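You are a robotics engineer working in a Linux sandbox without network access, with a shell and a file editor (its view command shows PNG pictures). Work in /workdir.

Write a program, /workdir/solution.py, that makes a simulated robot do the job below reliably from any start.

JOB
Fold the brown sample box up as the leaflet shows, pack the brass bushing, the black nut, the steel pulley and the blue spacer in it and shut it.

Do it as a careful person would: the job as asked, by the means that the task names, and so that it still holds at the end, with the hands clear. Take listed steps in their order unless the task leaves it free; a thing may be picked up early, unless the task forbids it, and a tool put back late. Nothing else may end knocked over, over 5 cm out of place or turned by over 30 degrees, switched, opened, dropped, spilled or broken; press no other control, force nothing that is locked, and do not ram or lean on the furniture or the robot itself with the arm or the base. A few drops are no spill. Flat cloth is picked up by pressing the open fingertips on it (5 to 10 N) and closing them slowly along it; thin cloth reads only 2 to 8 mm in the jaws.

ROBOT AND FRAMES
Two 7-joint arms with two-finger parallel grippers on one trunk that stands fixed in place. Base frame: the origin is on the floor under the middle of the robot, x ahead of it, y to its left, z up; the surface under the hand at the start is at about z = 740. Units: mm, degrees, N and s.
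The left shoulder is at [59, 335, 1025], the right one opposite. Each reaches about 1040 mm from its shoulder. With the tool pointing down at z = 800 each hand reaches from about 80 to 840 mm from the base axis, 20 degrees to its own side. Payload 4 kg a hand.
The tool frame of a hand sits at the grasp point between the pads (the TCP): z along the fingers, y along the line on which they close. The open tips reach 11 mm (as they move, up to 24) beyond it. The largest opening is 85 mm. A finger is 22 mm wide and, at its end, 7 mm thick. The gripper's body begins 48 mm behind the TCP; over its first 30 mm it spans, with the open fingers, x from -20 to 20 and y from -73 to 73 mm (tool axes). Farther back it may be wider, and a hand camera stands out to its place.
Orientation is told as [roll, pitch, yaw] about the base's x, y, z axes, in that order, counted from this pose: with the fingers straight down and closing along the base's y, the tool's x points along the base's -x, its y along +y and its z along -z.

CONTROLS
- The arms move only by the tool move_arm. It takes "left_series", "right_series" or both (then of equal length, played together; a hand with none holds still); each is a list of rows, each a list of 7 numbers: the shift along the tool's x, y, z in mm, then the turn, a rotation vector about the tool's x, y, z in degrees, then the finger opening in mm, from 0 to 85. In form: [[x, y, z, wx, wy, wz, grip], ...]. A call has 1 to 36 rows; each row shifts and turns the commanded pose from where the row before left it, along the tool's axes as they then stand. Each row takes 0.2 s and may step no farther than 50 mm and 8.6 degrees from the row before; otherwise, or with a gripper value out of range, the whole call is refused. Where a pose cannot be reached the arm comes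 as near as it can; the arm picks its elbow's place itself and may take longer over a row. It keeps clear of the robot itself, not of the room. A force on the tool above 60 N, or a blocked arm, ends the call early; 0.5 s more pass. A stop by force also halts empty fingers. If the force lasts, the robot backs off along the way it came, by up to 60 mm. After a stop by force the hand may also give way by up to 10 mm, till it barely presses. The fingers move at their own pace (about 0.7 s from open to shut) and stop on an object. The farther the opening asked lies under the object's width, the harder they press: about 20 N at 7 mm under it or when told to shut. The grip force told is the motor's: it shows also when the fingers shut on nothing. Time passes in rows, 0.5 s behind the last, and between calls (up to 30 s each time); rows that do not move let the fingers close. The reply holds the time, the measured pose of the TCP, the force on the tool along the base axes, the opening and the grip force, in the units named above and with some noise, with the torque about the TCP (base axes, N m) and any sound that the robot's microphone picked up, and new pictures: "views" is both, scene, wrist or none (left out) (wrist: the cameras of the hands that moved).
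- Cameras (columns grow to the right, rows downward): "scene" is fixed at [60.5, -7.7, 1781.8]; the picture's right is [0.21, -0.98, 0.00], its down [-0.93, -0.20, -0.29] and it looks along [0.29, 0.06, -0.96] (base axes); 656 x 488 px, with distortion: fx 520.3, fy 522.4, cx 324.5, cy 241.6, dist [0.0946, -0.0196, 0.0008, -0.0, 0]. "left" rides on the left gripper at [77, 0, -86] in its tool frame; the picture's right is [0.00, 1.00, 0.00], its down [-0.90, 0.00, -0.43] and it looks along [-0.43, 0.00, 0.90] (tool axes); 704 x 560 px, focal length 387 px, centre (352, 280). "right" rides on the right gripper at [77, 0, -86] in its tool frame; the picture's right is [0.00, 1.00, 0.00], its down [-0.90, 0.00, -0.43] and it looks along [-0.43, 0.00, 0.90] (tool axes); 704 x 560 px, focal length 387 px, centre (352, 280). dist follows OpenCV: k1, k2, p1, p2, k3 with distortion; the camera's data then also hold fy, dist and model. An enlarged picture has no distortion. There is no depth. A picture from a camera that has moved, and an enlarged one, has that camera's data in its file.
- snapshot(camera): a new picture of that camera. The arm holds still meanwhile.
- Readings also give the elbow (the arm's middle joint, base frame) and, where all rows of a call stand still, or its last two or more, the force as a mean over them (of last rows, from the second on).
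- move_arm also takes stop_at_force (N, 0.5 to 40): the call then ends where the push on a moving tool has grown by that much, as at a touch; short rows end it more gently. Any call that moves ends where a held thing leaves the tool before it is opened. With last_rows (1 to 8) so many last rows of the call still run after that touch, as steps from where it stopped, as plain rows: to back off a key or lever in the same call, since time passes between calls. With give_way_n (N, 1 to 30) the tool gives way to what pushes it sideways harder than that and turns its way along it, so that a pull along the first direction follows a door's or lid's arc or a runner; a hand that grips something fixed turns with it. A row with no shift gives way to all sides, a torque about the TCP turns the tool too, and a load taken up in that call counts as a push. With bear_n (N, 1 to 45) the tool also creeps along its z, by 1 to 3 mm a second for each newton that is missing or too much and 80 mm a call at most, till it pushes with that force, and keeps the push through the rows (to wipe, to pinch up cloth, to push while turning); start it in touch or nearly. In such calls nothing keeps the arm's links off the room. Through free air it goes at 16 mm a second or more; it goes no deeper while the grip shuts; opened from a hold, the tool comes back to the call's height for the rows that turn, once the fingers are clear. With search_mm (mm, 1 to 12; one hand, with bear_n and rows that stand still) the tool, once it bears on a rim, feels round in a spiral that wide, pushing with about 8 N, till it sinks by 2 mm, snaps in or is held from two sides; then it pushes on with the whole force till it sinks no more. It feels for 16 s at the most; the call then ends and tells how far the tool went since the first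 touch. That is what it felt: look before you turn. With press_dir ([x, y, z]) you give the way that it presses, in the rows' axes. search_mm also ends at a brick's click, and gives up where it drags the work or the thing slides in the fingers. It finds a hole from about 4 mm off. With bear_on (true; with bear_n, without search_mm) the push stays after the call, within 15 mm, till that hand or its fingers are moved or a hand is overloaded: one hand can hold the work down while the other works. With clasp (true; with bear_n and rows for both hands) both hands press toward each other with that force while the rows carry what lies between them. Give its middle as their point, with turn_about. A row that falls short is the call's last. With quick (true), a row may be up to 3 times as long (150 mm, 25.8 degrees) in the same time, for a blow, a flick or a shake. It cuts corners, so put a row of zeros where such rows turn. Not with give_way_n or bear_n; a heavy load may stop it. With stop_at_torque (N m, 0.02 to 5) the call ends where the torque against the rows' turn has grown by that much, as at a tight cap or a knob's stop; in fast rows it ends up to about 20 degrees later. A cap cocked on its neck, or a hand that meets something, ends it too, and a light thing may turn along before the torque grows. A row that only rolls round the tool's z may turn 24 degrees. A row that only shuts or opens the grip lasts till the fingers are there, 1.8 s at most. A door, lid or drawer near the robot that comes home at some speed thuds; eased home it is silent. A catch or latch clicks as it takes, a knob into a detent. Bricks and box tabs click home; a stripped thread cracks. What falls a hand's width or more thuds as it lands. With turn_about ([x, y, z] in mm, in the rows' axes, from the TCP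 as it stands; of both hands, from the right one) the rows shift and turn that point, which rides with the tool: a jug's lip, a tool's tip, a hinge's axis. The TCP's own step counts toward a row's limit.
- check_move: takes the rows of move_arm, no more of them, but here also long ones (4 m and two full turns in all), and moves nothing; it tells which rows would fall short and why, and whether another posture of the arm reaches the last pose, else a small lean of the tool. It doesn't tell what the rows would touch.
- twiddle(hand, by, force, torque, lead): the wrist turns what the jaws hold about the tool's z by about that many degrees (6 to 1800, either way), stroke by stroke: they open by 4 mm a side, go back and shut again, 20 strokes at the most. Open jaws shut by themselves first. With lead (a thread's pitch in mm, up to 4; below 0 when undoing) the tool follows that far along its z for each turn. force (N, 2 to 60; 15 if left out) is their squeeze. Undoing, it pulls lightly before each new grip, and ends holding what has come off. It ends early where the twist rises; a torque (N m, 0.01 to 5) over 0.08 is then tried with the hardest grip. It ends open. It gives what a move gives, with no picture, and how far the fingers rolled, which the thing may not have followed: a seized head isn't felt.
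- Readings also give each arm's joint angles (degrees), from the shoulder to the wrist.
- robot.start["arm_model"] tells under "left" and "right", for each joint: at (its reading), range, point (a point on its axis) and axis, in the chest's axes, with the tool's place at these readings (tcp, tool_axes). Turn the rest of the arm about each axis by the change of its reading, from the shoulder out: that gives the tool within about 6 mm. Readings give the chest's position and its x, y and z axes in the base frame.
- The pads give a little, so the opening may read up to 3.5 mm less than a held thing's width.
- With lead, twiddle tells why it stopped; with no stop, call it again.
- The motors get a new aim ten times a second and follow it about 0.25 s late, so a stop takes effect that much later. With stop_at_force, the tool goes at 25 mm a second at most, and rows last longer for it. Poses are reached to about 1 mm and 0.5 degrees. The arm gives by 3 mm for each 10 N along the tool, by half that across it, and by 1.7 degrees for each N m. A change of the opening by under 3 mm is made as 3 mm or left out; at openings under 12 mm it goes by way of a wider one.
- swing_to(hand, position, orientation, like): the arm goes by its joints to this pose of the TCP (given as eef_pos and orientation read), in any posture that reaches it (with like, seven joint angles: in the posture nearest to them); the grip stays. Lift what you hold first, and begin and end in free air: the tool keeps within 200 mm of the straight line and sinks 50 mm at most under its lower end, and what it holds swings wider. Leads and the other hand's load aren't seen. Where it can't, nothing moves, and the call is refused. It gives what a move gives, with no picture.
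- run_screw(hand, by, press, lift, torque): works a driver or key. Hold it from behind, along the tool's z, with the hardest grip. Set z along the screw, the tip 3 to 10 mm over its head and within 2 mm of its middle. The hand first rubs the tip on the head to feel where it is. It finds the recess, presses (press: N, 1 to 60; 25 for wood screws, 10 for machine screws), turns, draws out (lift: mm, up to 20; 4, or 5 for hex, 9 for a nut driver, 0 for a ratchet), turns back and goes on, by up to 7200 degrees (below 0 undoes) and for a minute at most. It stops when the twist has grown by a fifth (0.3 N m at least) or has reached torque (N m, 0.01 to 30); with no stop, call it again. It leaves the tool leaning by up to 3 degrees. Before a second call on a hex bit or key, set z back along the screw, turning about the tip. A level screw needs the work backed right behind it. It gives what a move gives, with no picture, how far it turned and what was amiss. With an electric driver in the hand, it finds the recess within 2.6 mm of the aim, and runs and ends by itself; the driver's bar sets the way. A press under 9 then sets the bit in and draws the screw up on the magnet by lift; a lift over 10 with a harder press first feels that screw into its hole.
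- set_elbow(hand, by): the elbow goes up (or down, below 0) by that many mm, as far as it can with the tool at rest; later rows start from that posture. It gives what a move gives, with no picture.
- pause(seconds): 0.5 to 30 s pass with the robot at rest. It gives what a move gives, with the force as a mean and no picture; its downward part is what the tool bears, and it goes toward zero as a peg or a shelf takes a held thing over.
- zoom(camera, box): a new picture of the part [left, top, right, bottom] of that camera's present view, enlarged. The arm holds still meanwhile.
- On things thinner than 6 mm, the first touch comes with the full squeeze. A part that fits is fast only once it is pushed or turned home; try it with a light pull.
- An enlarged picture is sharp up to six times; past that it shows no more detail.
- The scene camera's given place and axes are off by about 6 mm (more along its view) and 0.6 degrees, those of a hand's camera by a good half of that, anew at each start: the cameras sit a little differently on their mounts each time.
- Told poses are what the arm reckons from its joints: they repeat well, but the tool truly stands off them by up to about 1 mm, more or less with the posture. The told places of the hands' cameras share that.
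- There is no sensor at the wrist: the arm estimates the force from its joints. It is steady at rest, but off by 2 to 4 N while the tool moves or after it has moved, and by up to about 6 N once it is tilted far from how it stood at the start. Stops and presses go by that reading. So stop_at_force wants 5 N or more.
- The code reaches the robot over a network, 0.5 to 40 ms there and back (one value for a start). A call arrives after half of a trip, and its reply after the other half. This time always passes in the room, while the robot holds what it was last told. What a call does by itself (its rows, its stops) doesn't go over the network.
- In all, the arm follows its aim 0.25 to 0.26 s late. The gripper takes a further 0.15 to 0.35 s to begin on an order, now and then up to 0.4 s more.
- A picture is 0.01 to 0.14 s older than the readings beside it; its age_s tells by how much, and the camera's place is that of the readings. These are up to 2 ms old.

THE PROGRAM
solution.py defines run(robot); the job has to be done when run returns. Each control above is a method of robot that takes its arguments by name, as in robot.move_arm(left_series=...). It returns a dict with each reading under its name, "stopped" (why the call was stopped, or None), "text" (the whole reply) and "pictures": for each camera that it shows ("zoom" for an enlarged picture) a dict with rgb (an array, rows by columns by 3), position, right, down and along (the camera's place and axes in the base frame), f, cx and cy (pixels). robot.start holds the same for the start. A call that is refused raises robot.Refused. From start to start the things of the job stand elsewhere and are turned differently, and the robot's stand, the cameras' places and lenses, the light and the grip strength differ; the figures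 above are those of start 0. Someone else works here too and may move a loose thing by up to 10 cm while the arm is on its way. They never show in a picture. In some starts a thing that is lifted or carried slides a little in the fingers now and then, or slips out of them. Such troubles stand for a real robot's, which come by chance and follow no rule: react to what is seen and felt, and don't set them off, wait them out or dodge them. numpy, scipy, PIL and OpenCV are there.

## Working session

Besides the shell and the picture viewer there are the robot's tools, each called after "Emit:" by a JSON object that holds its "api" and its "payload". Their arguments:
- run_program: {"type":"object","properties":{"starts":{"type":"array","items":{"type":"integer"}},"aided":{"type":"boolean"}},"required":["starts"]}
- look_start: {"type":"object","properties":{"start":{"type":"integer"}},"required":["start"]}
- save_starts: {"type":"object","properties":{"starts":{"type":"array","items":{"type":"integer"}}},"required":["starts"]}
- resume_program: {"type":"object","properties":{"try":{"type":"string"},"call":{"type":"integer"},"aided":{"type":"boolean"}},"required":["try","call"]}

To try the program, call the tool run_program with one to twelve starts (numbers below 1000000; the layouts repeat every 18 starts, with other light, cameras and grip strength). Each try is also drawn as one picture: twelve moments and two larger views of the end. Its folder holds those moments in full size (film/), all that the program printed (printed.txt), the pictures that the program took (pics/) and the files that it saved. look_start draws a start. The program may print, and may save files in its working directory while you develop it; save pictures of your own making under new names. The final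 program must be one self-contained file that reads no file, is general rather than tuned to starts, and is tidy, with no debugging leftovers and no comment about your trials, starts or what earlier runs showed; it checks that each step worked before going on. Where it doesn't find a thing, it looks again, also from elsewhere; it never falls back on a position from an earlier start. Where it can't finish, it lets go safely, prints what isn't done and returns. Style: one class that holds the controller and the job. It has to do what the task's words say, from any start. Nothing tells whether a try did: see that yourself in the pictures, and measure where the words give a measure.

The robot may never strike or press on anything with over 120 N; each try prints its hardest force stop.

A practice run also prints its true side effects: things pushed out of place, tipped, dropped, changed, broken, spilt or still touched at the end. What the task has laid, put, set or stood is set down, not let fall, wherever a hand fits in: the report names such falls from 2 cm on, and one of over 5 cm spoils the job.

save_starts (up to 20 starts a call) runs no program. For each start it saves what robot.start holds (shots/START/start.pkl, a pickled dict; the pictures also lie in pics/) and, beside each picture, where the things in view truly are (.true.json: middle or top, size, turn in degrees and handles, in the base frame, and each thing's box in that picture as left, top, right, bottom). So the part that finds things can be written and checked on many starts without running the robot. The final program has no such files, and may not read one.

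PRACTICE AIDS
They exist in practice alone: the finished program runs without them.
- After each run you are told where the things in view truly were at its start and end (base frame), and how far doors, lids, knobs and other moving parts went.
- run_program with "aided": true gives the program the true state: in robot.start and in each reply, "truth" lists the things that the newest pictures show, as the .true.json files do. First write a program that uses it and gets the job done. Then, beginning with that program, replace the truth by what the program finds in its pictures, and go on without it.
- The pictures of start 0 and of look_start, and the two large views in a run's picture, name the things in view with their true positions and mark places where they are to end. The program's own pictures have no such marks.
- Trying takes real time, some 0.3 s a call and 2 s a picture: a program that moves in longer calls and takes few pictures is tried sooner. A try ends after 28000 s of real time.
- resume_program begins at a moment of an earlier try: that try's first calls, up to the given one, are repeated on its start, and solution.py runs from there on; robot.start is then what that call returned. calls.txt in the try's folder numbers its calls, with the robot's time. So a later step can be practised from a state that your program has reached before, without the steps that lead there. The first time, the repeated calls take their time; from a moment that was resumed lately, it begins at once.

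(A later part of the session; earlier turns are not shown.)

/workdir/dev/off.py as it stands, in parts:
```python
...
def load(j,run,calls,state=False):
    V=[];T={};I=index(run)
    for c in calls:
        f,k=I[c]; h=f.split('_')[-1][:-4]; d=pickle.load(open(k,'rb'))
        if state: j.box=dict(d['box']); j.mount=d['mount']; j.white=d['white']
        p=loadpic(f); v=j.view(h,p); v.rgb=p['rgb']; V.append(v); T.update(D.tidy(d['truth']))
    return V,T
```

Emit:
{"api": "run_program", "payload": {"starts": [2,9,8,13], "aided": true}}

```text
start 2: the program ran to its end; ended at 1360 s after 601 calls; force stops 2, the hardest at 60 N; side effects: none; picture: runs/057_start2/film.png
truly, at the start (base frame, mm): brown sample box middle [401.0, -33.0, 741.0], turned 172.0 degrees; brass bushing middle [296.0, 250.0, 750.0], turned -139.0 degrees; brown sample box inside top [401.0, -34.0, 743.0], turned 172.0 degrees; black nut middle [458.0, 258.0, 748.0], turned -18.0 degrees; steel pulley middle [514.0, -327.0, 749.0], turned 147.0 degrees; blue spacer middle [470.0, -452.0, 749.0], turned -40.0 degrees; brown sample box left lid wing middle [469.0, -243.0, 741.0], turned to 0.0 degrees (shut 90.0, open 0.0); brown sample box lid flap middle [362.0, -317.0, 741.0], turned to 0.0 degrees (shut 90.0, open 0.0); brown sample box left back ear middle [492.0, -146.0, 741.0], turned to 0.0 degrees (shut 90.0, open 0.0); leaflet middle [656.0, 48.0, 873.0], turned -89.0 degrees; brown sample box inner wall middle [423.0, 121.0, 741.0], turned to 0.0 degrees (shut 90.0, open 0.0); brown sample box wall top middle [419.0, 94.0, 741.0], turned to -0.0 degrees (shut 90.0, open 0.0); brown sample box lid middle [375.0, -227.0, 741.0], turned to 0.0 degrees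 (shut 90.0, open 0.0); brown sample box front wall middle [415.0, 67.0, 741.0], turned to -0.0 degrees (shut 90.0, open 0.0); brown sample box left front ear middle [520.0, 54.0, 741.0], turned to -0.0 degrees (shut 90.0, open 0.0); brown sample box right front ear middle [311.0, 83.0, 741.0], turned to -0.0 degrees (shut 90.0, open 0.0)
truly, at the end (base frame, mm): brown sample box middle [357.0, 34.0, 741.0], turned 180.0 degrees; brown sample box wall top middle [358.0, 108.0, 790.0], turned to 86.7 degrees (shut 90.0, open 0.0); brown sample box lid flap middle [357.0, 99.0, 789.0], turned to 91.2 degrees (shut 90.0, open 0.0); brown sample box front wall middle [358.0, 111.0, 766.0], turned to 89.4 degrees (shut 90.0, open 0.0); brown sample box inner wall middle [358.0, 104.0, 766.0], turned to 92.4 degrees (shut 90.0, open 0.0); brown sample box lid middle [357.0, 26.0, 799.0], turned to 85.7 degrees (shut 90.0, open 0.0); brown sample box right lid wing middle [281.0, 32.0, 781.0], turned to 92.8 degrees (shut 90.0, open 0.0); brown sample box right side middle [276.0, 35.0, 766.0], turned to 90.3 degrees (shut 90.0, open 0.0); brown sample box left lid wing middle [427.0, 31.0, 783.0], turned to 113.4 degrees (shut 90.0, open 0.0); brown sample box left front ear middle [450.0, 83.0, 768.0], turned to 145.5 degrees (shut 90.0, open 0.0); brown sample box back wall middle [357.0, -44.0, 766.0], turned to 86.7 degrees (shut 90.0, open 0.0); brown sample box left side middle [459.0, 34.0, 754.0], turned to 32.4 degrees (shut 90.0, open 0.0); brown sample box left back ear middle [451.0, -17.0, 767.0], turned to 146.5 degrees (shut 90.0, open 0.0); leaflet middle [656.0, 48.0, 873.0], turned -89.0 degrees
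truly, parts that move: brown sample box left lid wing turns from 90 (shut) to 0 (open) degrees: 0 at the start, 0 to 160.5 on the way, 113.4 at the end; brown sample box lid flap turns from 90 (shut) to 0 (open) degrees: 0 at the start, 0 to 141.9 on the way, 91.2 at the end; brown sample box left back ear turns from 90 (shut) to 0 (open) degrees: 0 at the start, -61.1 to 158.6 on the way, 146.5 at the end; brown sample box inner wall turns from 90 (shut) to 0 (open) degrees: 0 at the start, -0.7 to 103.1 on the way, 92.4 at the end; brown sample box wall top turns from 90 (shut) to 0 (open) degrees: -0 at the start, -0 to 97.1 on the way, 86.7 at the end; brown sample box lid turns from 90 (shut) to 0 (open) degrees: 0 at the start, -0.3 to 91.6 on the way, 85.7 at the end; brown sample box front wall turns from 90 (shut) to 0 (open) degrees: -0 at the start, -0 to 91.1 on the way, 89.4 at the end; brown sample box left front ear turns from 90 (shut) to 0 (open) degrees: -0 at the start, -61.2 to 152.9 on the way, 145.5 at the end
21 confirm 0.97 0.2: err[ 0.8  0.7 -0.4] tilt43 r[-2 -2 41]
425 given -0.3: err[ 0.6  0.7 -0.3] tilt43 l[-16   4   5] r[-2 -2 41]
427 lifted 1.8: rw=44 err[ 0.6  0.7 -0.3] tilt43 l[-14   3   6] r[-2 -2 41]
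432 folded: rw=158 err[ 0.6  0.7 -0.3] tilt43 r[-2 -2 41]
439 seen 0.97 nw:93/93: rw=93  
== folding the flap @439 t=1053
446 press 22.6 tip -1.8: err[ 1.4  0.9 -0.3] tilt43 l[-8 14 38]
447 confirm 0.99 0.2: err[ 1.6  0.9 -0.4] tilt43 l[-8 14 38]
451 given -0.3: err[ 0.4  0.9 -0.3] tilt43 l[-8 14 38] r[  0 -29   7]
453 lifted 10.4: flap=62 err[ 0.4  0.9 -0.3] tilt43 l[-8 13 38] r[-1 -5  2]
458 folded: flap=142 err[ 0.4  0.9 -0.3] tilt43 l[-7 14 39]
465 seen 0.94 flap:81/83: flap=83  
== lowering the tray @465 t=1132
469 confirm 0.92 0.2: err[ 1.2  0.7 -0.3] tilt42 
476 seen 0.98 bw:42/nan lid:2/-0: flap=80 err[ 0.6  1.  -0.2] 
== packing part 1 of 4 @476 t=1156
480   part hing 1.25 [ 2.5 -1.5]
482   part hing 1.15 [ 3. -1.]
485 width 25.2: err[ 0.6  1.  -0.2] 
490 confirm 0.97 0.4: err[ 1.1  1.3 -0.2] 
493 down 7.5 w 25.2: err[ 0.7  1.3 -0.1] 
    dict_values([0.98, 0.17, 0.15, 0.12]) {'brass bushing'}
500 seen 0.99 : err[ 0.6  0.8 -0.2] 
== packing part 2 of 4 @500 t=1189
504   part  nut 1.17 [ 2.5 -0.5]
506   part  nut 1.15 [3. 0.]
509 width 38.8: err[ 0.7  1.  -0.1] 
514 confirm 0.98 0.5: err[ 1.2  0.8 -0.2] 
517 down 6.9 w 38.8: err[ 0.7  1.  -0.1] 
    dict_values([1.09, 1.03, 0.19, 0.16]) {'black nut', 'brass bushing'}
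524 seen 0.99 : err[ 0.6  0.7 -0.2] 
== packing part 3 of 4 @524 t=1221
528   part lley 1.35 [0.5 2. ]
530   part lley 1.33 [-0.5  2.5]
533 width 44.0: err[ 0.6  0.7 -0.2] 
540 confirm 0.99 0.5: err[ 0.3  0.7 -0.4] 
543 down 5.7 w 44.0: err[ 0.6  0.8 -0.2] 
    dict_values([1.0, 0.82, 0.44, 0.29]) {'steel pulley', 'black nut', 'brass bushing'}
550 seen 0.99 : err[ 0.7  0.8 -0.2] 
== packing part 4 of 4 @550 t=1259
554   part acer 1.17 [-0.5  1.5]
556   part acer 1.16 [0. 2.]
559 width 41.2: err[ 0.7  0.8 -0.2] 
566 confirm 1.00 0.5: err[ 0.3  0.3 -0.2] 
569 down 5.9 w 41.2: err[ 0.7  0.9 -0.2] 
    dict_values([1.31, 0.99, 0.5, 0.42]) {'steel pulley', 'blue spacer', 'black nut', 'brass bushing'}
576 seen 0.99 : err[ 0.5  0.8 -0.3] 
== shutting the lid @576 t=1297
581 press 5.2 tip -1.5: err[ 0.6  0.9 -0.1] l[-1  2 10]
582 confirm 0.97 0.5: err[ 1.2  1.1 -0.2] l[-1  2 10]
601 seen 0.96 lid:86/86 bw:86/nan: flap=91 lid=86 lw=113 lfe=146 rbe=89 err[-0.1  1.6  0. ] 
The box is folded, packed and shut.
== end @601 t=1360
real 2313 cpu 27

start 9: the program ran to its end; ended at 348 s after 199 calls; force stops 0; side effects: none; picture: runs/057_start9/film.png
truly, at the start (base frame, mm): brown sample box middle [495.0, 18.0, 741.0], turned 49.0 degrees; brass bushing middle [448.0, 400.0, 750.0], turned -80.0 degrees; brown sample box inside top [494.0, 19.0, 743.0], turned 49.0 degrees; black nut middle [613.0, 204.0, 748.0], turned 17.0 degrees; steel pulley middle [462.0, -340.0, 749.0], turned 170.0 degrees; blue spacer middle [394.0, -164.0, 749.0], turned 41.0 degrees; brown sample box right back ear middle [489.0, 164.0, 741.0], turned to 0.0 degrees (shut 90.0, open 0.0); brown sample box right lid wing middle [407.0, 221.0, 741.0], turned to 0.0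 degrees (shut 90.0, open 0.0); brown sample box left front ear middle [503.0, -129.0, 741.0], turned to -0.0 degrees (shut 90.0, open 0.0); brown sample box right side middle [564.0, 98.0, 741.0], turned to -0.0 degrees (shut 90.0, open 0.0); brown sample box lid middle [347.0, 147.0, 741.0], turned to -0.0 degrees (shut 90.0, open 0.0); brown sample box inner wall middle [612.0, -84.0, 741.0], turned to 0.0 degrees (shut 90.0, open 0.0); brown sample box wall top middle [592.0, -66.0, 741.0], turned to -0.0 degrees (shut 90.0, open 0.0); brown sample box back wall middle [419.0, 84.0, 741.0], turned to -0.0 degrees (shut 90.0, open 0.0); brown sample box front wall middle [571.0, -48.0, 741.0], turned to -0.0 degrees (shut 90.0, open 0.0); brown sample box left side middle [426.0, -62.0, 741.0], turned to 0.0 degrees (shut 90.0, open 0.0)
truly, at the end (base frame, mm): brown sample box middle [472.0, -39.0, 742.0], turned 4.0 degrees; brass bushing middle [448.0, 400.0, 750.0], turned -80.0 degrees; brown sample box inside top [472.0, -37.0, 743.0], turned 4.0 degrees; black nut middle [667.0, 296.0, 748.0], turned 15.0 degrees; steel pulley middle [462.0, -340.0, 749.0], turned 170.0 degrees; blue spacer middle [383.0, -324.0, 749.0], turned 43.0 degrees; brown sample box lid flap middle [450.0, 247.0, 742.0], turned to 0.3 degrees (shut 90.0, open 0.0); brown sample box left front ear middle [375.0, -149.0, 742.0], turned to 0.0 degrees (shut 90.0, open 0.0); brown sample box wall top middle [482.0, -167.0, 742.0], turned to -0.0 degrees (shut 90.0, open 0.0); brown sample box inner wall middle [484.0, -194.0, 742.0], turned to -0.0 degrees (shut 90.0, open 0.0); brown sample box front wall middle [480.0, -140.0, 742.0], turned to 0.0 degrees (shut 90.0, open 0.0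); brown sample box lid middle [457.0, 157.0, 741.0], turned to 0.0 degrees (shut 90.0, open 0.0); brown sample box left lid wing middle [362.0, 152.0, 742.0], turned to 0.5 degrees (shut 90.0, open 0.0); brown sample box left side middle [367.0, -47.0, 742.0], turned to 0.2 degrees (shut 90.0, open 0.0); brown sample box right lid wing middle [552.0, 167.0, 742.0], turned to 0.3 degrees (shut 90.0, open 0.0); brown sample box right front ear middle [585.0, -133.0, 742.0], turned to 0.0 degrees (shut 90.0, open 0.0)
truly, parts that move: brown sample box right back ear turns from 90 (shut) to 0 (open) degrees: 0 at the start, 0 to 0.2 on the way, 0.2 at the end; brown sample box right lid wing turns from 90 (shut) to 0 (open) degrees: 0 at the start, 0 to 0.3 on the way, 0.3 at the end; brown sample box left front ear turns from 90 (shut) to 0 (open) degrees: -0 at the start, -0 to -0 on the way, 0 at the end; brown sample box right side turns from 90 (shut) to 0 (open) degrees: -0 at the start, -0 to 0.2 on the way, 0.2 at the end; brown sample box lid turns from 90 (shut) to 0 (open) degrees: -0 at the start, -0 to -0 on the way, 0 at the end; brown sample box inner wall turns from 90 (shut) to 0 (open) degrees: 0 at the start, 0 to 0 on the way, -0 at the end; brown sample box wall top turns from 90 (shut) to 0 (open) degrees: -0 at the start, -0 to -0 on the way, -0 at the end; brown sample box back wall turns from 90 (shut) to 0 (open) degrees: -0 at the start, -0 to -0 on the way, -0 at the end
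 3.8 w 38.9: err[ 0.9 -0.4 -0.2] 
33   part  nut 1.01 [ 3.5 -2.5]
37 seen 0.99 : err[ 0.6 -0.4 -0.1] 
== setting the blue spacer aside @37 t=76
40   part acer 1.1 [2. 0.]
42   part acer 1.13 [ 1. -1.]
45 width 41.2: err[ 0.6 -0.4 -0.1] 
49 down 2.9 w 40.9: err[ 0.5 -0.5  0.1] 
52   part acer 1.11 [ 1.5 -1. ]
56 seen 0.99 : err[ 0.8 -0.4 -0.1] 
== sliding the blank @56 t=102
62 press 6.1 tip -0.7: err[ 0.7 -0.6  0.1] r[-4 -2 10]
63 confirm 1.00 0.4: err[ 0.3 -0.7 -0. ] r[-4 -2 10]
68 press 4.3 tip -1.0: err[ 0.7 -0.6  0.1] l[0 1 8] r[-4 -2  9]
76 seen 0.99 : err[ 1.1 -0.8 -0.1] 
== setting the black nut aside @76 t=144
79   part  nut 1.14 [ 3.  -1.5]
81   part  nut 1.07 [ 2.  -2.5]
84 width 38.3: err[ 1.1 -0.7 -0. ] 
88 down 3.8 w 38.3: err[ 1.1 -0.7 -0. ] 
91   part  nut 1.05 [ 1.5 -1. ]
95 seen 0.99 : err[ 1.3 -0.9 -0.1] 
== sliding the blank @95 t=171
100 press 4.3 tip -0.5: err[ 1.3 -0.8  0. ] r[-3  0  8]
101 confirm 0.99 0.4: err[ 0.9 -0.6 -0.1] r[-3  0  8]
106 press 4.3 tip -0.8: err[ 1.3 -0.8  0. ] l[-2  2  9] r[-2  0  8]
114 seen 0.98 : err[ 1.  -0.6  0. ] 
== sliding the blank @114 t=206
119 press 4.3 tip -0.5: err[ 0.8 -0.6 -0. ] r[-3  0  9]
120 confirm 0.98 0.4: err[ 0.4 -0.4 -0.1] r[-3  0  9]
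125 press 4.3 tip -0.7: err[ 0.8 -0.6 -0. ] l[-1  2  7] r[-3  0  9]
133 seen 1.00 : err[ 0.8 -0.8 -0.1] 
== sliding the blank @133 t=240
139 press 6.1 tip -0.8: err[ 0.8 -0.8 -0.1] r[-5 -3 11]
140 confirm 0.99 0.3: err[ 0.5 -0.8 -0.2] r[-5 -3 11]
145 press 4.3 tip -0.7: err[ 0.8 -0.8 -0.1] l[-3  2  7] r[-4 -3 11]
153 seen 0.99 : err[ 1.1 -0.7 -0. ] 
== sliding the blank @153 t=273
159 press 5.7 tip -0.8: err[ 1.  -0.6 -0. ] r[-3 -2 11]
160 confirm 0.99 0.3: err[ 0.7 -0.7 -0.1] r[-3 -2 11]
165 press 4.3 tip -0.8: err[ 1.  -0.8  0. ] l[-2  1  8] r[-3 -1 10]
173 seen 1.00 : err[ 0.8 -0.6  0. ] 
== sliding the blank @173 t=306
179 press 5.7 tip -0.7: err[ 0.9 -0.7 -0.1] r[-2 -2 10]
180 confirm 0.99 0.3: err[ 0.7 -0.7 -0.2] r[-2 -2 10]
185 press 4.3 tip -1.0: err[ 0.7 -0.7 -0.1] l[-1  2  8] r[-2 -2 10]
193 seen 0.99 : err[ 0.9 -0.7 -0. ] 
Stopped: sliding the blank didn't work. Not done: folding the far side, folding the near side, folding the back ears, folding the front ears, bending the front wall, locking the front wall, folding the back wall, folding the far wing, folding the near wing, folding the flap, lowering the tray, packing part 1 of 4, packing part 2 of 4, packing part 3 of 4, packing part 4 of 4, shutting the lid.
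== end @199 t=348
real 488 cpu 14

start 8: the program ran to its end; ended at 1194 s after 505 calls; force stops 0; side effects: none; picture: runs/057_start8/film.png
truly, at the start (base frame, mm): brown sample box middle [383.0, -41.0, 741.0], turned 168.0 degrees; brass bushing middle [578.0, 299.0, 750.0], turned 125.0 degrees; brown sample box inside top [383.0, -43.0, 743.0], turned 168.0 degrees; black nut middle [385.0, 273.0, 748.0], turned -70.0 degrees; steel pulley middle [467.0, -482.0, 749.0], turned 36.0 degrees; blue spacer middle [349.0, -436.0, 749.0], turned -111.0 degrees; brown sample box wall top middle [410.0, 84.0, 741.0], turned to -0.0 degrees (shut 90.0, open 0.0); brown sample box front wall middle [404.0, 58.0, 741.0], turned to -0.0 degrees (shut 90.0, open 0.0); brown sample box inner wall middle [416.0, 111.0, 741.0], turned to 0.0 degrees (shut 90.0, open 0.0); brown sample box left front ear middle [508.0, 37.0, 741.0], turned to -0.0 degrees (shut 90.0, open 0.0); brown sample box left lid wing middle [435.0, -256.0, 741.0], turned to 0.0 degrees (shut 90.0, open 0.0); brown sample box left side middle [487.0, -63.0, 741.0], turned to -0.0 degrees (shut 90.0, open 0.0); brown sample box right front ear middle [301.0, 81.0, 741.0], turned to -0.0 degrees (shut 90.0, open 0.0); brown sample box left back ear middle [466.0, -161.0, 741.0], turned to 0.0 degrees (shut 90.0, open 0.0); brown sample box lid flap middle [324.0, -322.0, 741.0], turned to 0.0 degrees (shut 90.0, open 0.0); brown sample box right side middle [280.0, -19.0, 741.0], turned to -0.0 degrees (shut 90.0, open 0.0)
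truly, at the end (base frame, mm): brown sample box wall top middle [410.0, 101.0, 790.0], turned to 82.8 degrees (shut 90.0, open 0.0); brown sample box lid flap middle [410.0, 93.0, 773.0], turned to 88.1 degrees (shut 90.0, open 0.0); brown sample box front wall middle [410.0, 104.0, 766.0], turned to 89.4 degrees (shut 90.0, open 0.0); brown sample box inner wall middle [410.0, 97.0, 767.0], turned to 96.3 degrees (shut 90.0, open 0.0); brown sample box lid middle [409.0, 20.0, 791.0], turned to 91.3 degrees (shut 90.0, open 0.0); brown sample box right lid wing middle [333.0, 25.0, 773.0], turned to 92.3 degrees (shut 90.0, open 0.0); brown sample box right side middle [327.0, 29.0, 766.0], turned to 89.5 degrees (shut 90.0, open 0.0); brown sample box left lid wing middle [484.0, 23.0, 773.0], turned to 94.5 degrees (shut 90.0, open 0.0); brown sample box left side middle [491.0, 26.0, 766.0], turned to 89.5 degrees (shut 90.0, open 0.0); brown sample box back wall middle [408.0, -50.0, 766.0], turned to 87.3 degrees (shut 90.0, open 0.0)
truly, parts that move: brown sample box wall top turns from 90 (shut) to 0 (open) degrees: -0 at the start, -0 to 86.7 on the way, 82.8 at the end; brown sample box front wall turns from 90 (shut) to 0 (open) degrees: -0 at the start, -0 to 90.6 on the way, 89.4 at the end; brown sample box inner wall turns from 90 (shut) to 0 (open) degrees: 0 at the start, -1.6 to 109.8 on the way, 96.3 at the end; brown sample box left front ear turns from 90 (shut) to 0 (open) degrees: -0 at the start, -45.6 to 155.7 on the way, 89.6 at the end; brown sample box left lid wing turns from 90 (shut) to 0 (open) degrees: 0 at the start, 0 to 160.6 on the way, 94.5 at the end; brown sample box left side turns from 90 (shut) to 0 (open) degrees: -0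 at the start, -0 to 151.2 on the way, 89.5 at the end; brown sample box right front ear turns from 90 (shut) to 0 (open) degrees: -0 at the start, -49.5 to 157.5 on the way, 89.6 at the end; brown sample box left back ear turns from 90 (shut) to 0 (open) degrees: 0 at the start, -45.6 to 156.5 on the way, 89.9 at the end
-0.1  0.2  0.2] tilt42 l[-9 15 40]
329 confirm 0.99 0.8: err[ 0.7 -0.2 -0. ] tilt42 l[-9 15 40]
333 given -0.3: err[-0.1  1.2  0.2] tilt42 l[-8 15 40] r[  1 -27   5]
335 lifted 6.6: flap=55 err[-1.1  0.2  0.2] tilt42 l[-8 14 39] r[ -1 -16  14]
340 folded: flap=140 err[-1.1  1.2  0.2] tilt42 l[-8 14 39] r[ 1 -4  2]
347 seen 0.98 flap:85/82: flap=82  
== lowering the tray @347 t=924
351 confirm 0.96 0.3: err[-0.  -0.9  0. ] tilt42 
358 seen 0.99 bw:45/nan lid:-1/-0: err[ 0.2  0.1 -0. ] 
== packing part 1 of 4 @358 t=949
362   part hing 1.19 [ 2.  -1.5]
364   part hing 0.99 [ 2.5 -1. ]
367 width 26.0: err[ 0.3 -0.  -0.1] 
372 confirm 1.00 0.4: err[ 0.7  0.  -0.1] 
375 down 7.8 w 26.0: err[ 0.3 -0.  -0.1] 
    dict_values([0.84, 0.26, 0.25, 0.17]) {'brass bushing'}
382 seen 1.00 : err[ 0.2 -0.  -0.1] 
== packing part 2 of 4 @382 t=983
386   part  nut 1.13 [ 0. -1.]
388   part  nut 1.11 [ 0.5 -0.5]
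391 width 39.2: err[ 0.2 -0.   0. ] 
396 confirm 1.00 0.5: err[ 0.8 -0.2 -0.1] 
399 down 6.5 w 39.2: err[ 0.3 -0.1 -0. ] 
    dict_values([1.0, 0.85, 0.26, 0.25]) {'brass bushing', 'black nut'}
406 seen 1.00 : err[0.4 0.2 0.1] 
== packing part 3 of 4 @406 t=1016
410   part lley 1.33 [0.5 1. ]
412   part lley 1.33 [-0.5  1.5]
415 width 43.5: err[ 0.2  0.1 -0. ] 
422 confirm 0.99 0.9: err[-0.2  0.2 -0.2] 
425 down 5.6 w 43.5: err[ 0.2  0.2 -0. ] 
    dict_values([1.2, 1.01, 0.73, 0.27]) {'brass bushing', 'black nut', 'steel pulley'}
432 seen 1.00 : err[ 0.1  0.2 -0. ] 
== packing part 4 of 4 @432 t=1056
436   part acer 1.08 [0.  1.5]
438   part acer 1.13 [0.5 0.5]
441 width 41.2: err[ 0.1  0.2 -0. ] 
448 confirm 1.00 0.3: rbe=92 err[-0.1  0.1  0. ] 
451 down 6.0 w 41.2: err[ 0.1  0.3 -0.1] 
    dict_values([1.32, 1.13, 1.04, 0.55]) {'blue spacer', 'black nut', 'steel pulley'}
458 seen 1.00 : err[ 0.   0.1 -0.1] 
== packing part 4 of 4 @458 t=1096
462   part hing 0.9 [3.4 2.4]
464   part hing 0.79 [3.9 1.4]
467 width 25.5: err[-0.   0.2 -0.1] l[-2  2  4]
470 confirm 1.00 0.2: err[ 0.2  0.1 -0.2] 
473 down 6.2 w 25.5: err[-0.   0.2 -0.1] 
    dict_values([1.22, 1.2, 0.84, 0.82]) {'brass bushing', 'blue spacer', 'black nut', 'steel pulley'}
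480 seen 1.00 : err[ 0.1 -0.1 -0.1] 
== shutting the lid @480 t=1131
485 press 5.2 tip -0.9: err[ 0.3 -0.   0. ] l[-4  2 12]
486 confirm 1.00 0.2: err[ 0.5 -0.1 -0. ] l[-4  2 12]
505 seen 1.00 lid:90/91 bw:86/nan: flap=88 lid=91 rbe=90 err[0.6 0.3 0.1] l[-4  3  2]
The box is folded, packed and shut.
== end @505 t=1194
real 2009 cpu 23

start 13: the program ran to its end; ended at 1254 s after 542 calls; force stops 0; side effects: none; picture: runs/057_start13/film.png
truly, at the start (base frame, mm): brown sample box middle [380.0, 199.0, 741.0], turned -178.0 degrees; brass bushing middle [550.0, 431.0, 750.0], turned -100.0 degrees; brown sample box inside top [380.0, 197.0, 743.0], turned -178.0 degrees; black nut middle [462.0, 398.0, 748.0], turned 174.0 degrees; steel pulley middle [243.0, -234.0, 749.0], turned -6.0 degrees; blue spacer middle [453.0, -282.0, 749.0], turned -88.0 degrees; brown sample box left front ear middle [483.0, 304.0, 741.0], turned to -0.0 degrees (shut 90.0, open 0.0); brown sample box left lid wing middle [481.0, 2.0, 741.0], turned to 0.0 degrees (shut 90.0, open 0.0); brown sample box lid middle [386.0, 3.0, 741.0], turned to 0.0 degrees (shut 90.0, open 0.0); brown sample box lid flap middle [388.0, -88.0, 741.0], turned to 0.0 degrees (shut 90.0, open 0.0); brown sample box inner wall middle [376.0, 354.0, 741.0], turned to 0.0 degrees (shut 90.0, open 0.0); brown sample box wall top middle [377.0, 327.0, 741.0], turned to -0.0 degrees (shut 90.0, open 0.0); brown sample box front wall middle [377.0, 300.0, 741.0], turned to -0.0 degrees (shut 90.0, open 0.0); brown sample box left back ear middle [488.0, 102.0, 741.0], turned to 0.0 degrees (shut 90.0, open 0.0); brown sample box back wall middle [383.0, 98.0, 741.0], turned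 to -0.0 degrees (shut 90.0, open 0.0); brown sample box left side middle [486.0, 202.0, 741.0], turned to -0.0 degrees (shut 90.0, open 0.0)
truly, at the end (base frame, mm): brown sample box wall top middle [348.0, 110.0, 790.0], turned to 87.0 degrees (shut 90.0, open 0.0); brown sample box lid flap middle [349.0, 101.0, 772.0], turned to 87.7 degrees (shut 90.0, open 0.0); brown sample box front wall middle [348.0, 113.0, 766.0], turned to 89.4 degrees (shut 90.0, open 0.0); brown sample box inner wall middle [349.0, 106.0, 766.0], turned to 92.1 degrees (shut 90.0, open 0.0); brown sample box lid middle [350.0, 29.0, 790.0], turned to 91.8 degrees (shut 90.0, open 0.0); brown sample box right lid wing middle [274.0, 31.0, 772.0], turned to 93.4 degrees (shut 90.0, open 0.0); brown sample box right side middle [268.0, 34.0, 766.0], turned to 89.9 degrees (shut 90.0, open 0.0); brown sample box left lid wing middle [426.0, 34.0, 772.0], turned to 93.9 degrees (shut 90.0, open 0.0); brown sample box left side middle [431.0, 38.0, 766.0], turned to 90.2 degrees (shut 90.0, open 0.0); brown sample box back wall middle [352.0, -42.0, 766.0], turned to 87.4 degrees (shut 90.0, open 0.0); black hose plug middle [314.0, -499.0, 748.0], turned 180.0 degrees; red hose plug middle [270.0, -499.0, 748.0], turned 180.0 degrees; blue hose plug middle [358.0, -499.0, 748.0], turned 180.0 degrees; green hose plug middle [402.0, -499.0, 748.0], turned 180.0 degrees; leaflet middle [659.0, 148.0, 873.0], turned -93.0 degrees
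truly, parts that move: brown sample box left front ear turns from 90 (shut) to 0 (open) degrees: -0 at the start, -64.5 to 158 on the way, 89.6 at the end; brown sample box left lid wing turns from 90 (shut) to 0 (open) degrees: 0 at the start, 0 to 159.5 on the way, 93.9 at the end; brown sample box lid turns from 90 (shut) to 0 (open) degrees: 0 at the start, -0.2 to 92.2 on the way, 91.8 at the end; brown sample box lid flap turns from 90 (shut) to 0 (open) degrees: 0 at the start, 0 to 141.9 on the way, 87.7 at the end; brown sample box inner wall turns from 90 (shut) to 0 (open) degrees: 0 at the start, -1.6 to 100.1 on the way, 92.1 at the end; brown sample box wall top turns from 90 (shut) to 0 (open) degrees: -0 at the start, -0 to 98.4 on the way, 87 at the end; brown sample box front wall turns from 90 (shut) to 0 (open) degrees: -0 at the start, -0 to 90.6 on the way, 89.4 at the end; brown sample box left back ear turns from 90 (shut) to 0 (open) degrees: 0 at the start, -64.5 to 157.7 on the way, 90.7 at the end
tilt42 l[-1  2  6] r[-2 -2 40]
380 seen 0.98 nw:94/94: rw=94  
== folding the flap @380 t=936
387 press 22.5 tip -1.6: err[-0.   0.2  0. ] tilt42 l[-8 14 41]
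388 confirm 0.98 0.4: err[ 0.4  0.2 -0.1] tilt42 l[-8 14 41]
392 given 0.7: err[-0.   0.2  0. ] tilt42 l[-7 13 41] r[  4 -27   6]
394 lifted 12.6: flap=64 err[-0.   0.2  0. ] tilt42 l[-7 13 41] r[ 1 -5  3]
399 folded: flap=142 err[-1.   0.2  0. ] tilt42 l[-6 13 40]
406 seen 0.98 flap:88/83: flap=83  
== lowering the tray @406 t=1016
410 confirm 0.95 0.2: err[ 0.  -0.6 -0. ] tilt42 
417 seen 0.72 bw:45/nan lid:-1/-0: err[ 1.7 -1.7 -0.6] 
417 seen 0.90 bw:44/nan lid:-1/-0: err[ 1.   0.4 -0.4] 
417 seen 0.37 bw:97/nan lid:-2/-0: err[  2.2 -79.1  -0.3] 
== packing part 1 of 4 @417 t=1041
421   part hing 1.16 [ 1.5 -1.5]
423   part hing 1.06 [ 2. -1.]
426 width 25.5: err[ 1.   0.8 -0.1] 
431 confirm 0.99 0.5: err[ 0.6  0.3 -0.3] 
434 down 7.3 w 25.5: err[ 1.1  0.5 -0.3] 
    dict_values([0.83, 0.22, 0.2, 0.2]) {'brass bushing'}
441 seen 0.98 : err[ 0.7 -0.1 -0.5] 
== packing part 2 of 4 @441 t=1077
445   part  nut 1.07 [ 0.5 -1. ]
447   part  nut 0.94 [ 1. -2.]
450 width 39.5: err[ 0.9  0.  -0.1] 
455 confirm 0.98 0.3: err[ 0.6  0.1 -0.3] 
458 down 6.6 w 39.5: err[ 1.   0.  -0.3] 
    dict_values([0.97, 0.6, 0.24, 0.23]) {'brass bushing', 'black nut'}
465 seen 0.78 : err[ 1.4 -1.4 -0.7] 
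465 seen 0.83 : err[ 1.2 -0.1 -0.5] 
465 seen 0.78 : err[ 1.4 -1.4 -0.7] 
== packing part 3 of 4 @465 t=1111
469   part lley 1.35 [0.5 0. ]
471   part lley 1.28 [-0.5  0.5]
474 width 43.7: err[ 1.4 -0.1 -0.1] 
481 confirm 0.95 0.3: err[ 1.   0.3 -0.5] 
484 down 5.8 w 43.7: err[ 1.2  0.  -0.6] 
    dict_values([1.16, 1.0, 0.78, 0.28]) {'steel pulley', 'brass bushing', 'black nut'}
491 seen 0.55 : err[ 2.  -5.7 -0.5] 
491 seen 0.88 : err[ 1.2  0.4 -0.5] 
491 seen 0.55 : err[ 2.  -5.7 -0.5] 
== packing part 4 of 4 @491 t=1151
495   part acer 1.1 [1.5 0.5]
497   part acer 1.06 [ 0.5 -0.5]
500 width 42.1: err[ 1.2  0.3 -0.1] 
507 confirm 0.96 0.5: err[ 1.1  0.6 -0.4] 
510 down 6.0 w 42.1: err[ 1.1  0.4 -0.6] 
    dict_values([1.27, 1.03, 0.94, 0.67]) {'steel pulley', 'blue spacer', 'brass bushing', 'black nut'}
517 seen 0.94 : err[ 1.   0.1 -0.5] 
== shutting the lid @517 t=1189
522 press 5.2 tip -1.0: err[ 1.   0.1 -0.5] l[-2  2 12]
523 confirm 0.96 0.5: err[ 0.5  0.1 -0.4] l[-2  2 12]
542 seen 0.92 lid:89/92 bw:88/nan: flap=88 lid=92 err[ 1.   0.  -0.4] 
The box is folded, packed and shut.
== end @542 t=1254
real 2036 cpu 28
```

```bash
cd /workdir
sed -n 1,75p runs/057_start2/printed.txt | cut -c1-190
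```

```text
18 seen 1.00 : err[ 0.7  1.4 -0.2] 
18 edge 196.0 far 548.0 site 346.0 [1.22, 1.14, 1.06, 0.89]: err[ 0.7  1.4 -0.2] 
== setting the brass bushing aside @18 t=47
21   part hing 1.25 [ 2.5 -1.5]
23   part hing 1.13 [ 3. -1.]
26 width 25.6: err[ 0.7  1.4 -0.2] 
30 down 4.2 w 25.6: err[ 0.8  1.3 -0.2] 
33   part hing 1.17 [ 2.  -0.5]
37 seen 0.99 : err[ 0.5  1.2 -0.2] 
== setting the black nut aside @37 t=74
40   part  nut 1.18 [ 2.5 -0.5]
42   part  nut 1.14 [3. 0.]
45 width 38.8: err[ 0.8  1.2 -0. ] 
49 down 3.5 w 38.8: err[ 0.6  1.2 -0.2] 
52   part  nut 1.17 [ 2. -1.]
56 seen 0.99 : err[ 0.8  1.2 -0.3] 
== sliding the blank @56 t=99
61 press 4.3 tip -0.9: err[ 0.7  1.1 -0.3] l[-2  3  8]
62 confirm 0.99 0.3: err[ 0.6  0.9 -0.3] l[-2  3  8]
67 press 4.3 tip -0.8: err[ 0.7  1.1 -0.3] l[-2  3  8] r[-2  0  9]
75 seen 1.00 : err[ 0.5  0.9 -0.2] 
== setting the steel pulley aside @75 t=132
78   part lley 1.32 [1.  1.5]
80   part lley 1.32 [0. 2.]
83 width 44.0: err[ 0.5  1.  -0.2] 
87 down 3.0 w 44.0: err[ 0.5  1.  -0.2] 
90   part lley 1.34 [-1.  2.]
94 seen 0.99 : err[ 0.4  1.1 -0.3] 
== sliding the blank @94 t=158
100 press 6.4 tip -1.1: err[ 0.4  1.  -0.3] l[-2  1 11]
101 confirm 0.98 0.6: err[ 1.   0.8 -0.3] l[-2  1 11]
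106 press 4.3 tip -0.9: err[ 0.2  1.  -0.2] l[-1  1 11] r[-2  0 10]
114 seen 1.00 : err[ 0.2  0.9 -0.3] 
== folding the far side @114 t=191
119 press 16.5 tip -1.7: err[ 0.2  0.9 -0.2] l[ 0  8 41]
120 confirm 0.99 0.4: err[ 0.5  0.9 -0.2] l[ 0  8 41]
  !swing 122 right sag 0 dev [17.4 94.1 21.2] err 0.8 t 6.2 [ 23.5  50.3 -33.2  70.9  27.1  66.6 -59.7]
124 given 1.2: err[ 1.   1.7 -0.1] l[-1  6 40] r[15  1 -1]
126 lifted 5.3: ls=48 err[1.8 2.1 0.3] l[-2  6 40] r[12  0  7]
131 folded: ls=156 lbe=-61 lfe=-61 err[1.8 2.1 0.3] l[-1  5 40] r[ 3 -2 11]
  !swing 134 right sag 0 dev [20.9 86.1  5.3] err 0.7 t 5.6 [-11.  -12.6   8.3 134.4 -37.6  59.9  35.2]
138 seen 0.99 fs:90/90 ffe:-30/-30 fbe:-31/nan: lfe=-30 ls=90 err[ 0.7  0.9 -0.3] 
== folding the near side @138 t=259
144 press 18.3 tip -1.6: lbe=-30 err[ 0.6  1.2 -0.3] l[-6  7 38]
145 confirm 0.99 0.3: err[ 0.9  1.4 -0.4] l[-6  7 38]
  !swing 147 right sag 0 dev [44.7 78.1 15.5] err 0.5 t 7.3 [ 41.   32.6 -40.6 107.2  27.4  50.4 -97.5]
149 given 2.7: err[-2.6  1.6 -0. ] l[-2  6 37] r[-16   2   8]
  !151 stopped in row 4 (left hand): the force on the tool passed its limit at 60 N (the readings
Interrupted while folding the near side: stopped in row 4 (left hand): the force on the tool passed its limit at 60 N (the readings are from after the stop); the commanded pose is now the me
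  !swing 157 right sag 0 dev [39.5 78.7 14. ] err 0.7 t 7.3 [ -8.9 -13.   10.  134.6 -36.8  59.8  34.4]
159 seen 0.98 ns:3/1 nfe:-1/0 nbe:0/nan: err[ 0.3  1.  -0.3] 
== folding the near side @159 t=310
== sliding the blank @159 t=310
165 press 5.7 tip -0.9: err[ 0.2  1.  -0.3] l[-1  2  9]
166 confirm 0.98 0.4: err[ 0.7  0.8 -0.4] l[-1  2  9]
171 press 4.3 tip -0.9: err[ 0.2  1.2 -0.3] l[-1  1  9] r[-2 -1 11]
179 seen 0.99 : err[ 0.5  1.1 -0.1] 
184 press 16.5 tip -1.8: err[ 0.5  1.  -0.1] l[-4  7 36]
185 confirm 0.98 0.4: err[ 1.   0.9 -0.1] l[-4  7 36]
  !swing 187 right sag 0 dev [44.9 78.4 13.8] err 0.6 t 7.2 [ 41.2  32.6 -40.1 107.   26.6  50.5 -95.6]
189 given 2.6: err[-2.5  2.  -0.1] l[ 0  4 33] r[-17  -1   8]
  !191 stopped in row 4 (left hand): the force on the tool passed its limit at 60 N (the readings
Interrupted while folding the near side: stopped in row 4 (left hand): the force on the tool passed its limit at 60 N (the readings are from after the stop); the commanded pose is now the me
  !swing 197 right sag 0 dev [37.4 75.  13.7] err 0.3 t 7.1 [ -7.8 -13.5   9.6 134.9 -37.2  58.6  33.1]
199 seen 0.99 ns:2/1 nfe:-0/0 nbe:1/nan: err[ 0.7  0.9 -0.1] 
== folding the near side @199 t=395
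== sliding the blank @199 t=395
205 press 6.0 tip -1.0: err[ 0.6  1.  -0.2] l[0 3 9]
206 confirm 0.98 0.4: err[ 1.   0.9 -0.3] l[0 3 9]
211 press 4.3 tip -0.9: err[ 0.6  1.2 -0.3] l[0 3 9] r[-1 -2  8]
219 seen 0.99 : err[ 0.7  1.2 -0.3] 
225 press 18.4 tip -1.7: err[ 0.8  1.1 -0.3] l[-5  7 39]
226 confirm 0.98 0.5: err[ 1.2  0.8 -0.3] l[-5  7 39]
  !swing 228 right sag 0 dev [46.9 73.6 11.2] err 0.9 t 7.0 [ 43.7  31.4 -36.4 107.   23.7  49.7 -92.6]
230 given 1.9: err[-1.8  1.7  0.1] l[-2  5 38] r[-18  -3   9]
```

```bash
cd /workdir; head -12 runs/057_start9/printed.txt | cut -c1-200; cd dev; python - <<'E'
import pickle,glob,numpy as np
for k in sorted(glob.glob('/workdir/runs/057_start9/truth_*.pkl')):
    b=pickle.load(open(k,'rb'))['box']; print(k[-7:-4],[round(float(b[n]),1) for n in('x','y','yaw')],end='; ')
E
```

```text
18 seen 0.99 : err[ 0.9 -0.4 -0.1] 
18 edge 292.0 far 704.0 site 462.0 [1.29, 1.15, 1.12, 1.03]: err[ 0.9 -0.4 -0.1] 
== setting the black nut aside @18 t=47
21   part  nut 0.97 [12.5  1. ]
23   part  nut 0.92 [11.5 -1.5]
26 width 38.9: err[ 0.9 -0.4 -0.2] 
30 down 3.8 w 38.9: err[ 0.9 -0.4 -0.2] 
33   part  nut 1.01 [ 3.5 -2.5]
37 seen 0.99 : err[ 0.6 -0.4 -0.1] 
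== setting the blue spacer aside @37 t=76
40   part acer 1.1 [2. 0.]
42   part acer 1.13 [ 1. -1.]
005 [0.0, 0.0, 0.0]; 006 [0.0, 0.0, 0.0]; 011 [0.0, 0.0, 0.0]; 012 [0.0, 0.0, 0.0]; 017 [496.0, 16.0, 48.0]; 018 [496.0, 16.0, 48.0]; 021 [495.9, 17.8, 49.0]; 023 [495.9, 17.8, 49.0]; 033 [495.9, 17.8, 49.0]; 036 [495.9, 17.8, 49.0]; 037 [495.9, 17.8, 49.0]; 040 [495.7, 17.8, 49.1]; 042 [495.7, 17.8, 49.1]; 052 [495.7, 17.8, 49.1]; 055 [495.7, 17.8, 49.1]; 056 [495.7, 17.8, 49.1]; 063 [495.9, 17.8, 49.0]; 075 [462.0, -40.0, 0.0]; 076 [462.0, -40.0, 0.0]; 079 [491.1, -20.5, 26.3]; 081 [491.1, -20.5, 26.3]; 091 [491.1, -20.5, 26.3]; 094 [491.1, -20.5, 26.3]; 095 [491.1, -20.5, 26.3]; 101 [491.3, -20.6, 26.3]; 113 [462.0, -40.0, 0.0]; 114 [462.0, -40.0, 0.0]; 120 [486.8, -32.0, 16.0]; 132 [462.0, -40.0, -0.0]; 133 [462.0, -40.0, -0.0]; 140 [481.8, -36.8, 10.4]; 152 [462.0, -40.0, -0.0]; 153 [462.0, -40.0, -0.0]; 160 [478.0, -38.0, 7.5]; 172 [462.0, -40.0, -0.0]; 173 [462.0, -40.0, -0.0]; 180 [475.1, -38.9, 5.5]; 192 [462.0, -40.0, 0.0]; 193 [462.0, -40.0, 0.0]; 
```

```bash
cd /workdir; sed -n 76,150p runs/057_start2/printed.txt | cut -c1-150; grep -h "^== \|click\|Interr\|  !" runs/057_start8/printed.txt runs/057_start13/printed.txt | cut -c1-110 | grep -v "packing"
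```

```text
232 lifted 7.8: rs=44 err[-6.   2.3 -0.3] l[ 2  3 35] r[-14  -3   7]
237 folded: rs=155 rbe=-58 rfe=-58 err[-6.2  2.3 -0.3] l[ 2  3 35] r[-2  0  8]
  !swing 240 right sag 0 dev [23.8 70.7 15.6] err 0.9 t 6.7 [ -9.9 -13.1   7.8 134.6 -37.7  59.2  33.9]
244 seen 0.99 ns:91/90 nfe:-30/-30 nbe:-30/-30: rfe=-30 rs=90 rbe=-30 err[0.6 1.2 0.1] 
== folding the back ears @244 t=501
249 press 8.7 tip -1.5: err[0.6 1.  0. ] l[-3  1 18]
250 confirm 0.99 0.2: err[0.7 1.  0. ] l[-3  1 18]
  !swing 252 right sag 0 dev [12.8 71.7 14.1] err 0.6 t 4.7 [ 21.   38.5 -20.2  87.7  15.   56.7 -45.6]
268 seen 1.00 fbe:91/nan nbe:90/93: rs=85 ls=85 rbe=93 err[ 0.7  1.  -0.2] 
== folding the front ears @268 t=570
274 press 10.2 tip -1.3: lbe=93 err[ 0.7  0.9 -0.3] r[-1 -2 19]
275 confirm 1.00 0.6: err[ 0.4  0.9 -0.4] r[-1 -2 19]
294 seen 0.99 ffe:87/88 nfe:97/94: rfe=94 lfe=88 err[ 1.   1.1 -0.1] 
== bending the front wall @294 t=648
== sliding the blank @294 t=648
300 press 6.3 tip -0.9: ls=35 err[ 0.6  1.  -0.3] l[-3  3 12]
301 confirm 0.99 0.3: err[ 0.9  0.8 -0.4] l[-3  3 12]
306 press 4.3 tip -0.6: err[ 0.6  1.  -0.3] l[-2  2 11] r[-2 -3  8]
314 seen 0.99 : err[ 0.6  1.  -0.3] 
320 press 10.3 tip -1.4: err[ 0.5  0.9 -0.3] r[ 0 -4 20]
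321 confirm 1.00 0.4: err[ 0.4  1.  -0.4] r[ 0 -4 20]
325 squeeze 5.9: err[ 0.3  0.9 -0.3] l[0 6 6] r[ 0 -4 20]
335 seen 1.00 fw:2/0: rim=18 err[ 0.8  1.  -0.2] 
== locking the front wall @335 t=742
341 press 13.5 tip -1.1: err[ 0.9  0.8 -0.3] r[-4 -4 30]
342 confirm 1.00 0.6: err[ 0.7  0.8 -0.4] r[-4 -4 30]
  !348 stopped in row 4 (left hand): the held thing left the tool; the commanded pose is now the 
  !352  heard: click, click
359 press 9.9 tip -1.8: rim=87 iw=92 fw=90 rfe=90 rs=91 lfe=116 ls=32 err[-1.3 -1.   0.1] l[-2  2 17] r[-2 -4 30]
365 seen 0.99 fw:89/89: err[ 0.7  1.  -0.3] 
== folding the back wall @365 t=828
370 press 13.0 tip -1.2: err[ 0.6  1.  -0.1] r[-2 -7 28]
371 confirm 0.99 0.5: err[ 0.4  1.2 -0.2] r[-2 -7 28]
375 given 0.2: err[ 0.9  2.6 -0.5] l[ 0 25 10] r[ -3 -10  31]
378 lifted 7.2: bw=43 err[ 1.3  3.5 -0.8] tilt43 l[-2 12  7] r[ -2 -11  31]
383 folded: bw=91 rbe=114 err[ 1.3  3.5 -0.8] tilt92 l[-1 11  4] r[  0 -11  28]
390 seen 0.92 bw:43/nan: rbe=92  
== folding the far wing @390 t=911
396 press 20.6 tip -1.9: bw=43 err[ 1.6  1.5 -0.4] tilt43 l[-5 11 36]
397 confirm 0.93 0.6: err[ 1.8  0.9 -0.4] tilt43 l[-5 11 36]
401 given 0.1: lw=2 err[ 0.6  1.5 -0.4] tilt43 l[-5 11 36] r[18 -2  1]
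403 lifted 3.5: lw=48 err[ 1.6  2.5 -0.4] tilt43 l[-5 10 36] r[12 -3  4]
408 folded: lw=160 err[ 0.6  2.5 -0.4] tilt43 l[-5 10 35] r[-1  0  6]
415 seen 0.98 fw:95/95: lw=95  
== folding the near wing @415 t=983
420 press 16.5 tip -1.8: err[ 0.6  0.7 -0.3] tilt43 r[-2 -2 41]
421 confirm 0.97 0.2: err[ 0.8  0.7 -0.4] tilt43 r[-2 -2 41]
425 given -0.3: err[ 0.6  0.7 -0.3] tilt43 l[-16   4   5] r[-2 -2 41]
427 lifted 1.8: rw=44 err[ 0.6  0.7 -0.3] tilt43 l[-14   3   6] r[-2 -2 41]
432 folded: rw=158 err[ 0.6  0.7 -0.3] tilt43 r[-2 -2 41]
439 seen 0.97 nw:93/93: rw=93  
== folding the flap @439 t=1053
446 press 22.6 tip -1.8: err[ 1.4  0.9 -0.3] tilt43 l[-8 14 38]
447 confirm 0.99 0.2: err[ 1.6  0.9 -0.4] tilt43 l[-8 14 38]
451 given -0.3: err[ 0.4  0.9 -0.3] tilt43 l[-8 14 38] r[  0 -29   7]
453 lifted 10.4: flap=62 err[ 0.4  0.9 -0.3] tilt43 l[-8 13 38] r[-1 -5  2]
458 folded: flap=142 err[ 0.4  0.9 -0.3] tilt43 l[-7 14 39]
465 seen 0.94 flap:81/83: flap=83  
== lowering the tray @465 t=1132
469 confirm 0.92 0.2: err[ 1.2  0.7 -0.3] tilt42 
476 seen 0.98 bw:42/nan lid:2/-0: flap=80 err[ 0.6  1.  -0.2] 
== packing part 1 of 4 @476 t=1156
480   part hing 1.25 [ 2.5 -1.5]
482   part hing 1.15 [ 3. -1.]
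485 width 25.2: err[ 0.6  1.  -0.2] 
490 confirm 0.97 0.4: err[ 1.1  1.3 -0.2] 
493 down 7.5 w 25.2: err[ 0.7  1.3 -0.1] 
    dict_values([0.98, 0.17, 0.15, 0.12]) {'brass bushing'}
500 seen 0.99 : err[ 0.6  0.8 -0.2] 
== packing part 2 of 4 @500 t=1189
504   part  nut 1.17 [ 2.5 -0.5]
506   part  nut 1.15 [3. 0.]
509 width 38.8: err[ 0.7  1.  -0.1] 
514 confirm 0.98 0.5: err[ 1.2  0.8 -0.2] 
517 down 6.9 w 38.8: err[ 0.7  1.  -0.1] 
== setting the black nut aside @18 t=39
== sliding the blank @37 t=67
== sliding the blank @57 t=101
== folding the far side @76 t=134
  !swing 84 right sag 0 dev [12.5 71.8 15.9] err 0.6 t 5.3 [ 22.4  54.  -34.7  63.3  29.3  70.5 -57.4]
== folding the near side @100 t=201
== folding the back ears @125 t=273
== folding the front ears @150 t=342
== bending the front wall @175 t=413
== bending the front wall @196 t=474
== locking the front wall @217 t=533
  !239  heard: click, click
== folding the back wall @246 t=619
== folding the far wing @272 t=702
== folding the near wing @297 t=774
== folding the flap @321 t=845
== lowering the tray @347 t=924
== shutting the lid @480 t=1131
== end @505 t=1194
== setting the black nut aside @18 t=39
== setting the steel pulley aside @37 t=65
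== setting the blue spacer aside @56 t=91
== sliding the blank @75 t=116
== sliding the blank @94 t=153
== folding the far side @118 t=192
  !swing 126 right sag 0 dev [ 20.  100.1  20.8] err 0.5 t 5.5 [ 23.9  52.5 -38.3  68.8  31.5  69.  -61.9]
  !swing 138 right sag 0 dev [22.1 86.5  6. ] err 0.6 t 5.6 [ -8.2 -14.3   7.  135.5 -38.   58.2  31.5]
== folding the near side @142 t=259
  !swing 150 right sag 0 dev [44.8 76.5 13.8] err 0.6 t 7.1 [ 42.5  33.1 -40.7 106.1  27.5  51.1 -96.5]
  !swing 162 right sag 0 dev [24.2 76.3 16.6] err 0.7 t 6.9 [ -8.  -14.5   7.1 135.6 -37.6  58.   31.2]
== folding the back ears @166 t=330
  !swing 174 right sag 0 dev [10.3 70.2 17.2] err 0.7 t 4.6 [ 22.5  38.8 -19.8  86.9  14.5  57.  -46.2]
== folding the front ears @190 t=399
== bending the front wall @215 t=470
== bending the front wall @235 t=530
== locking the front wall @256 t=590
== sliding the blank @256 t=590
  !290  heard: click, click
  !291 stopped in row 10 (left hand): the held thing left the tool; the commanded pose is now the
== folding the back wall @306 t=711
== folding the far wing @331 t=794
== folding the near wing @356 t=866
== folding the flap @380 t=936
== lowering the tray @406 t=1016
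== shutting the lid @517 t=1189
== end @542 t=1254
```

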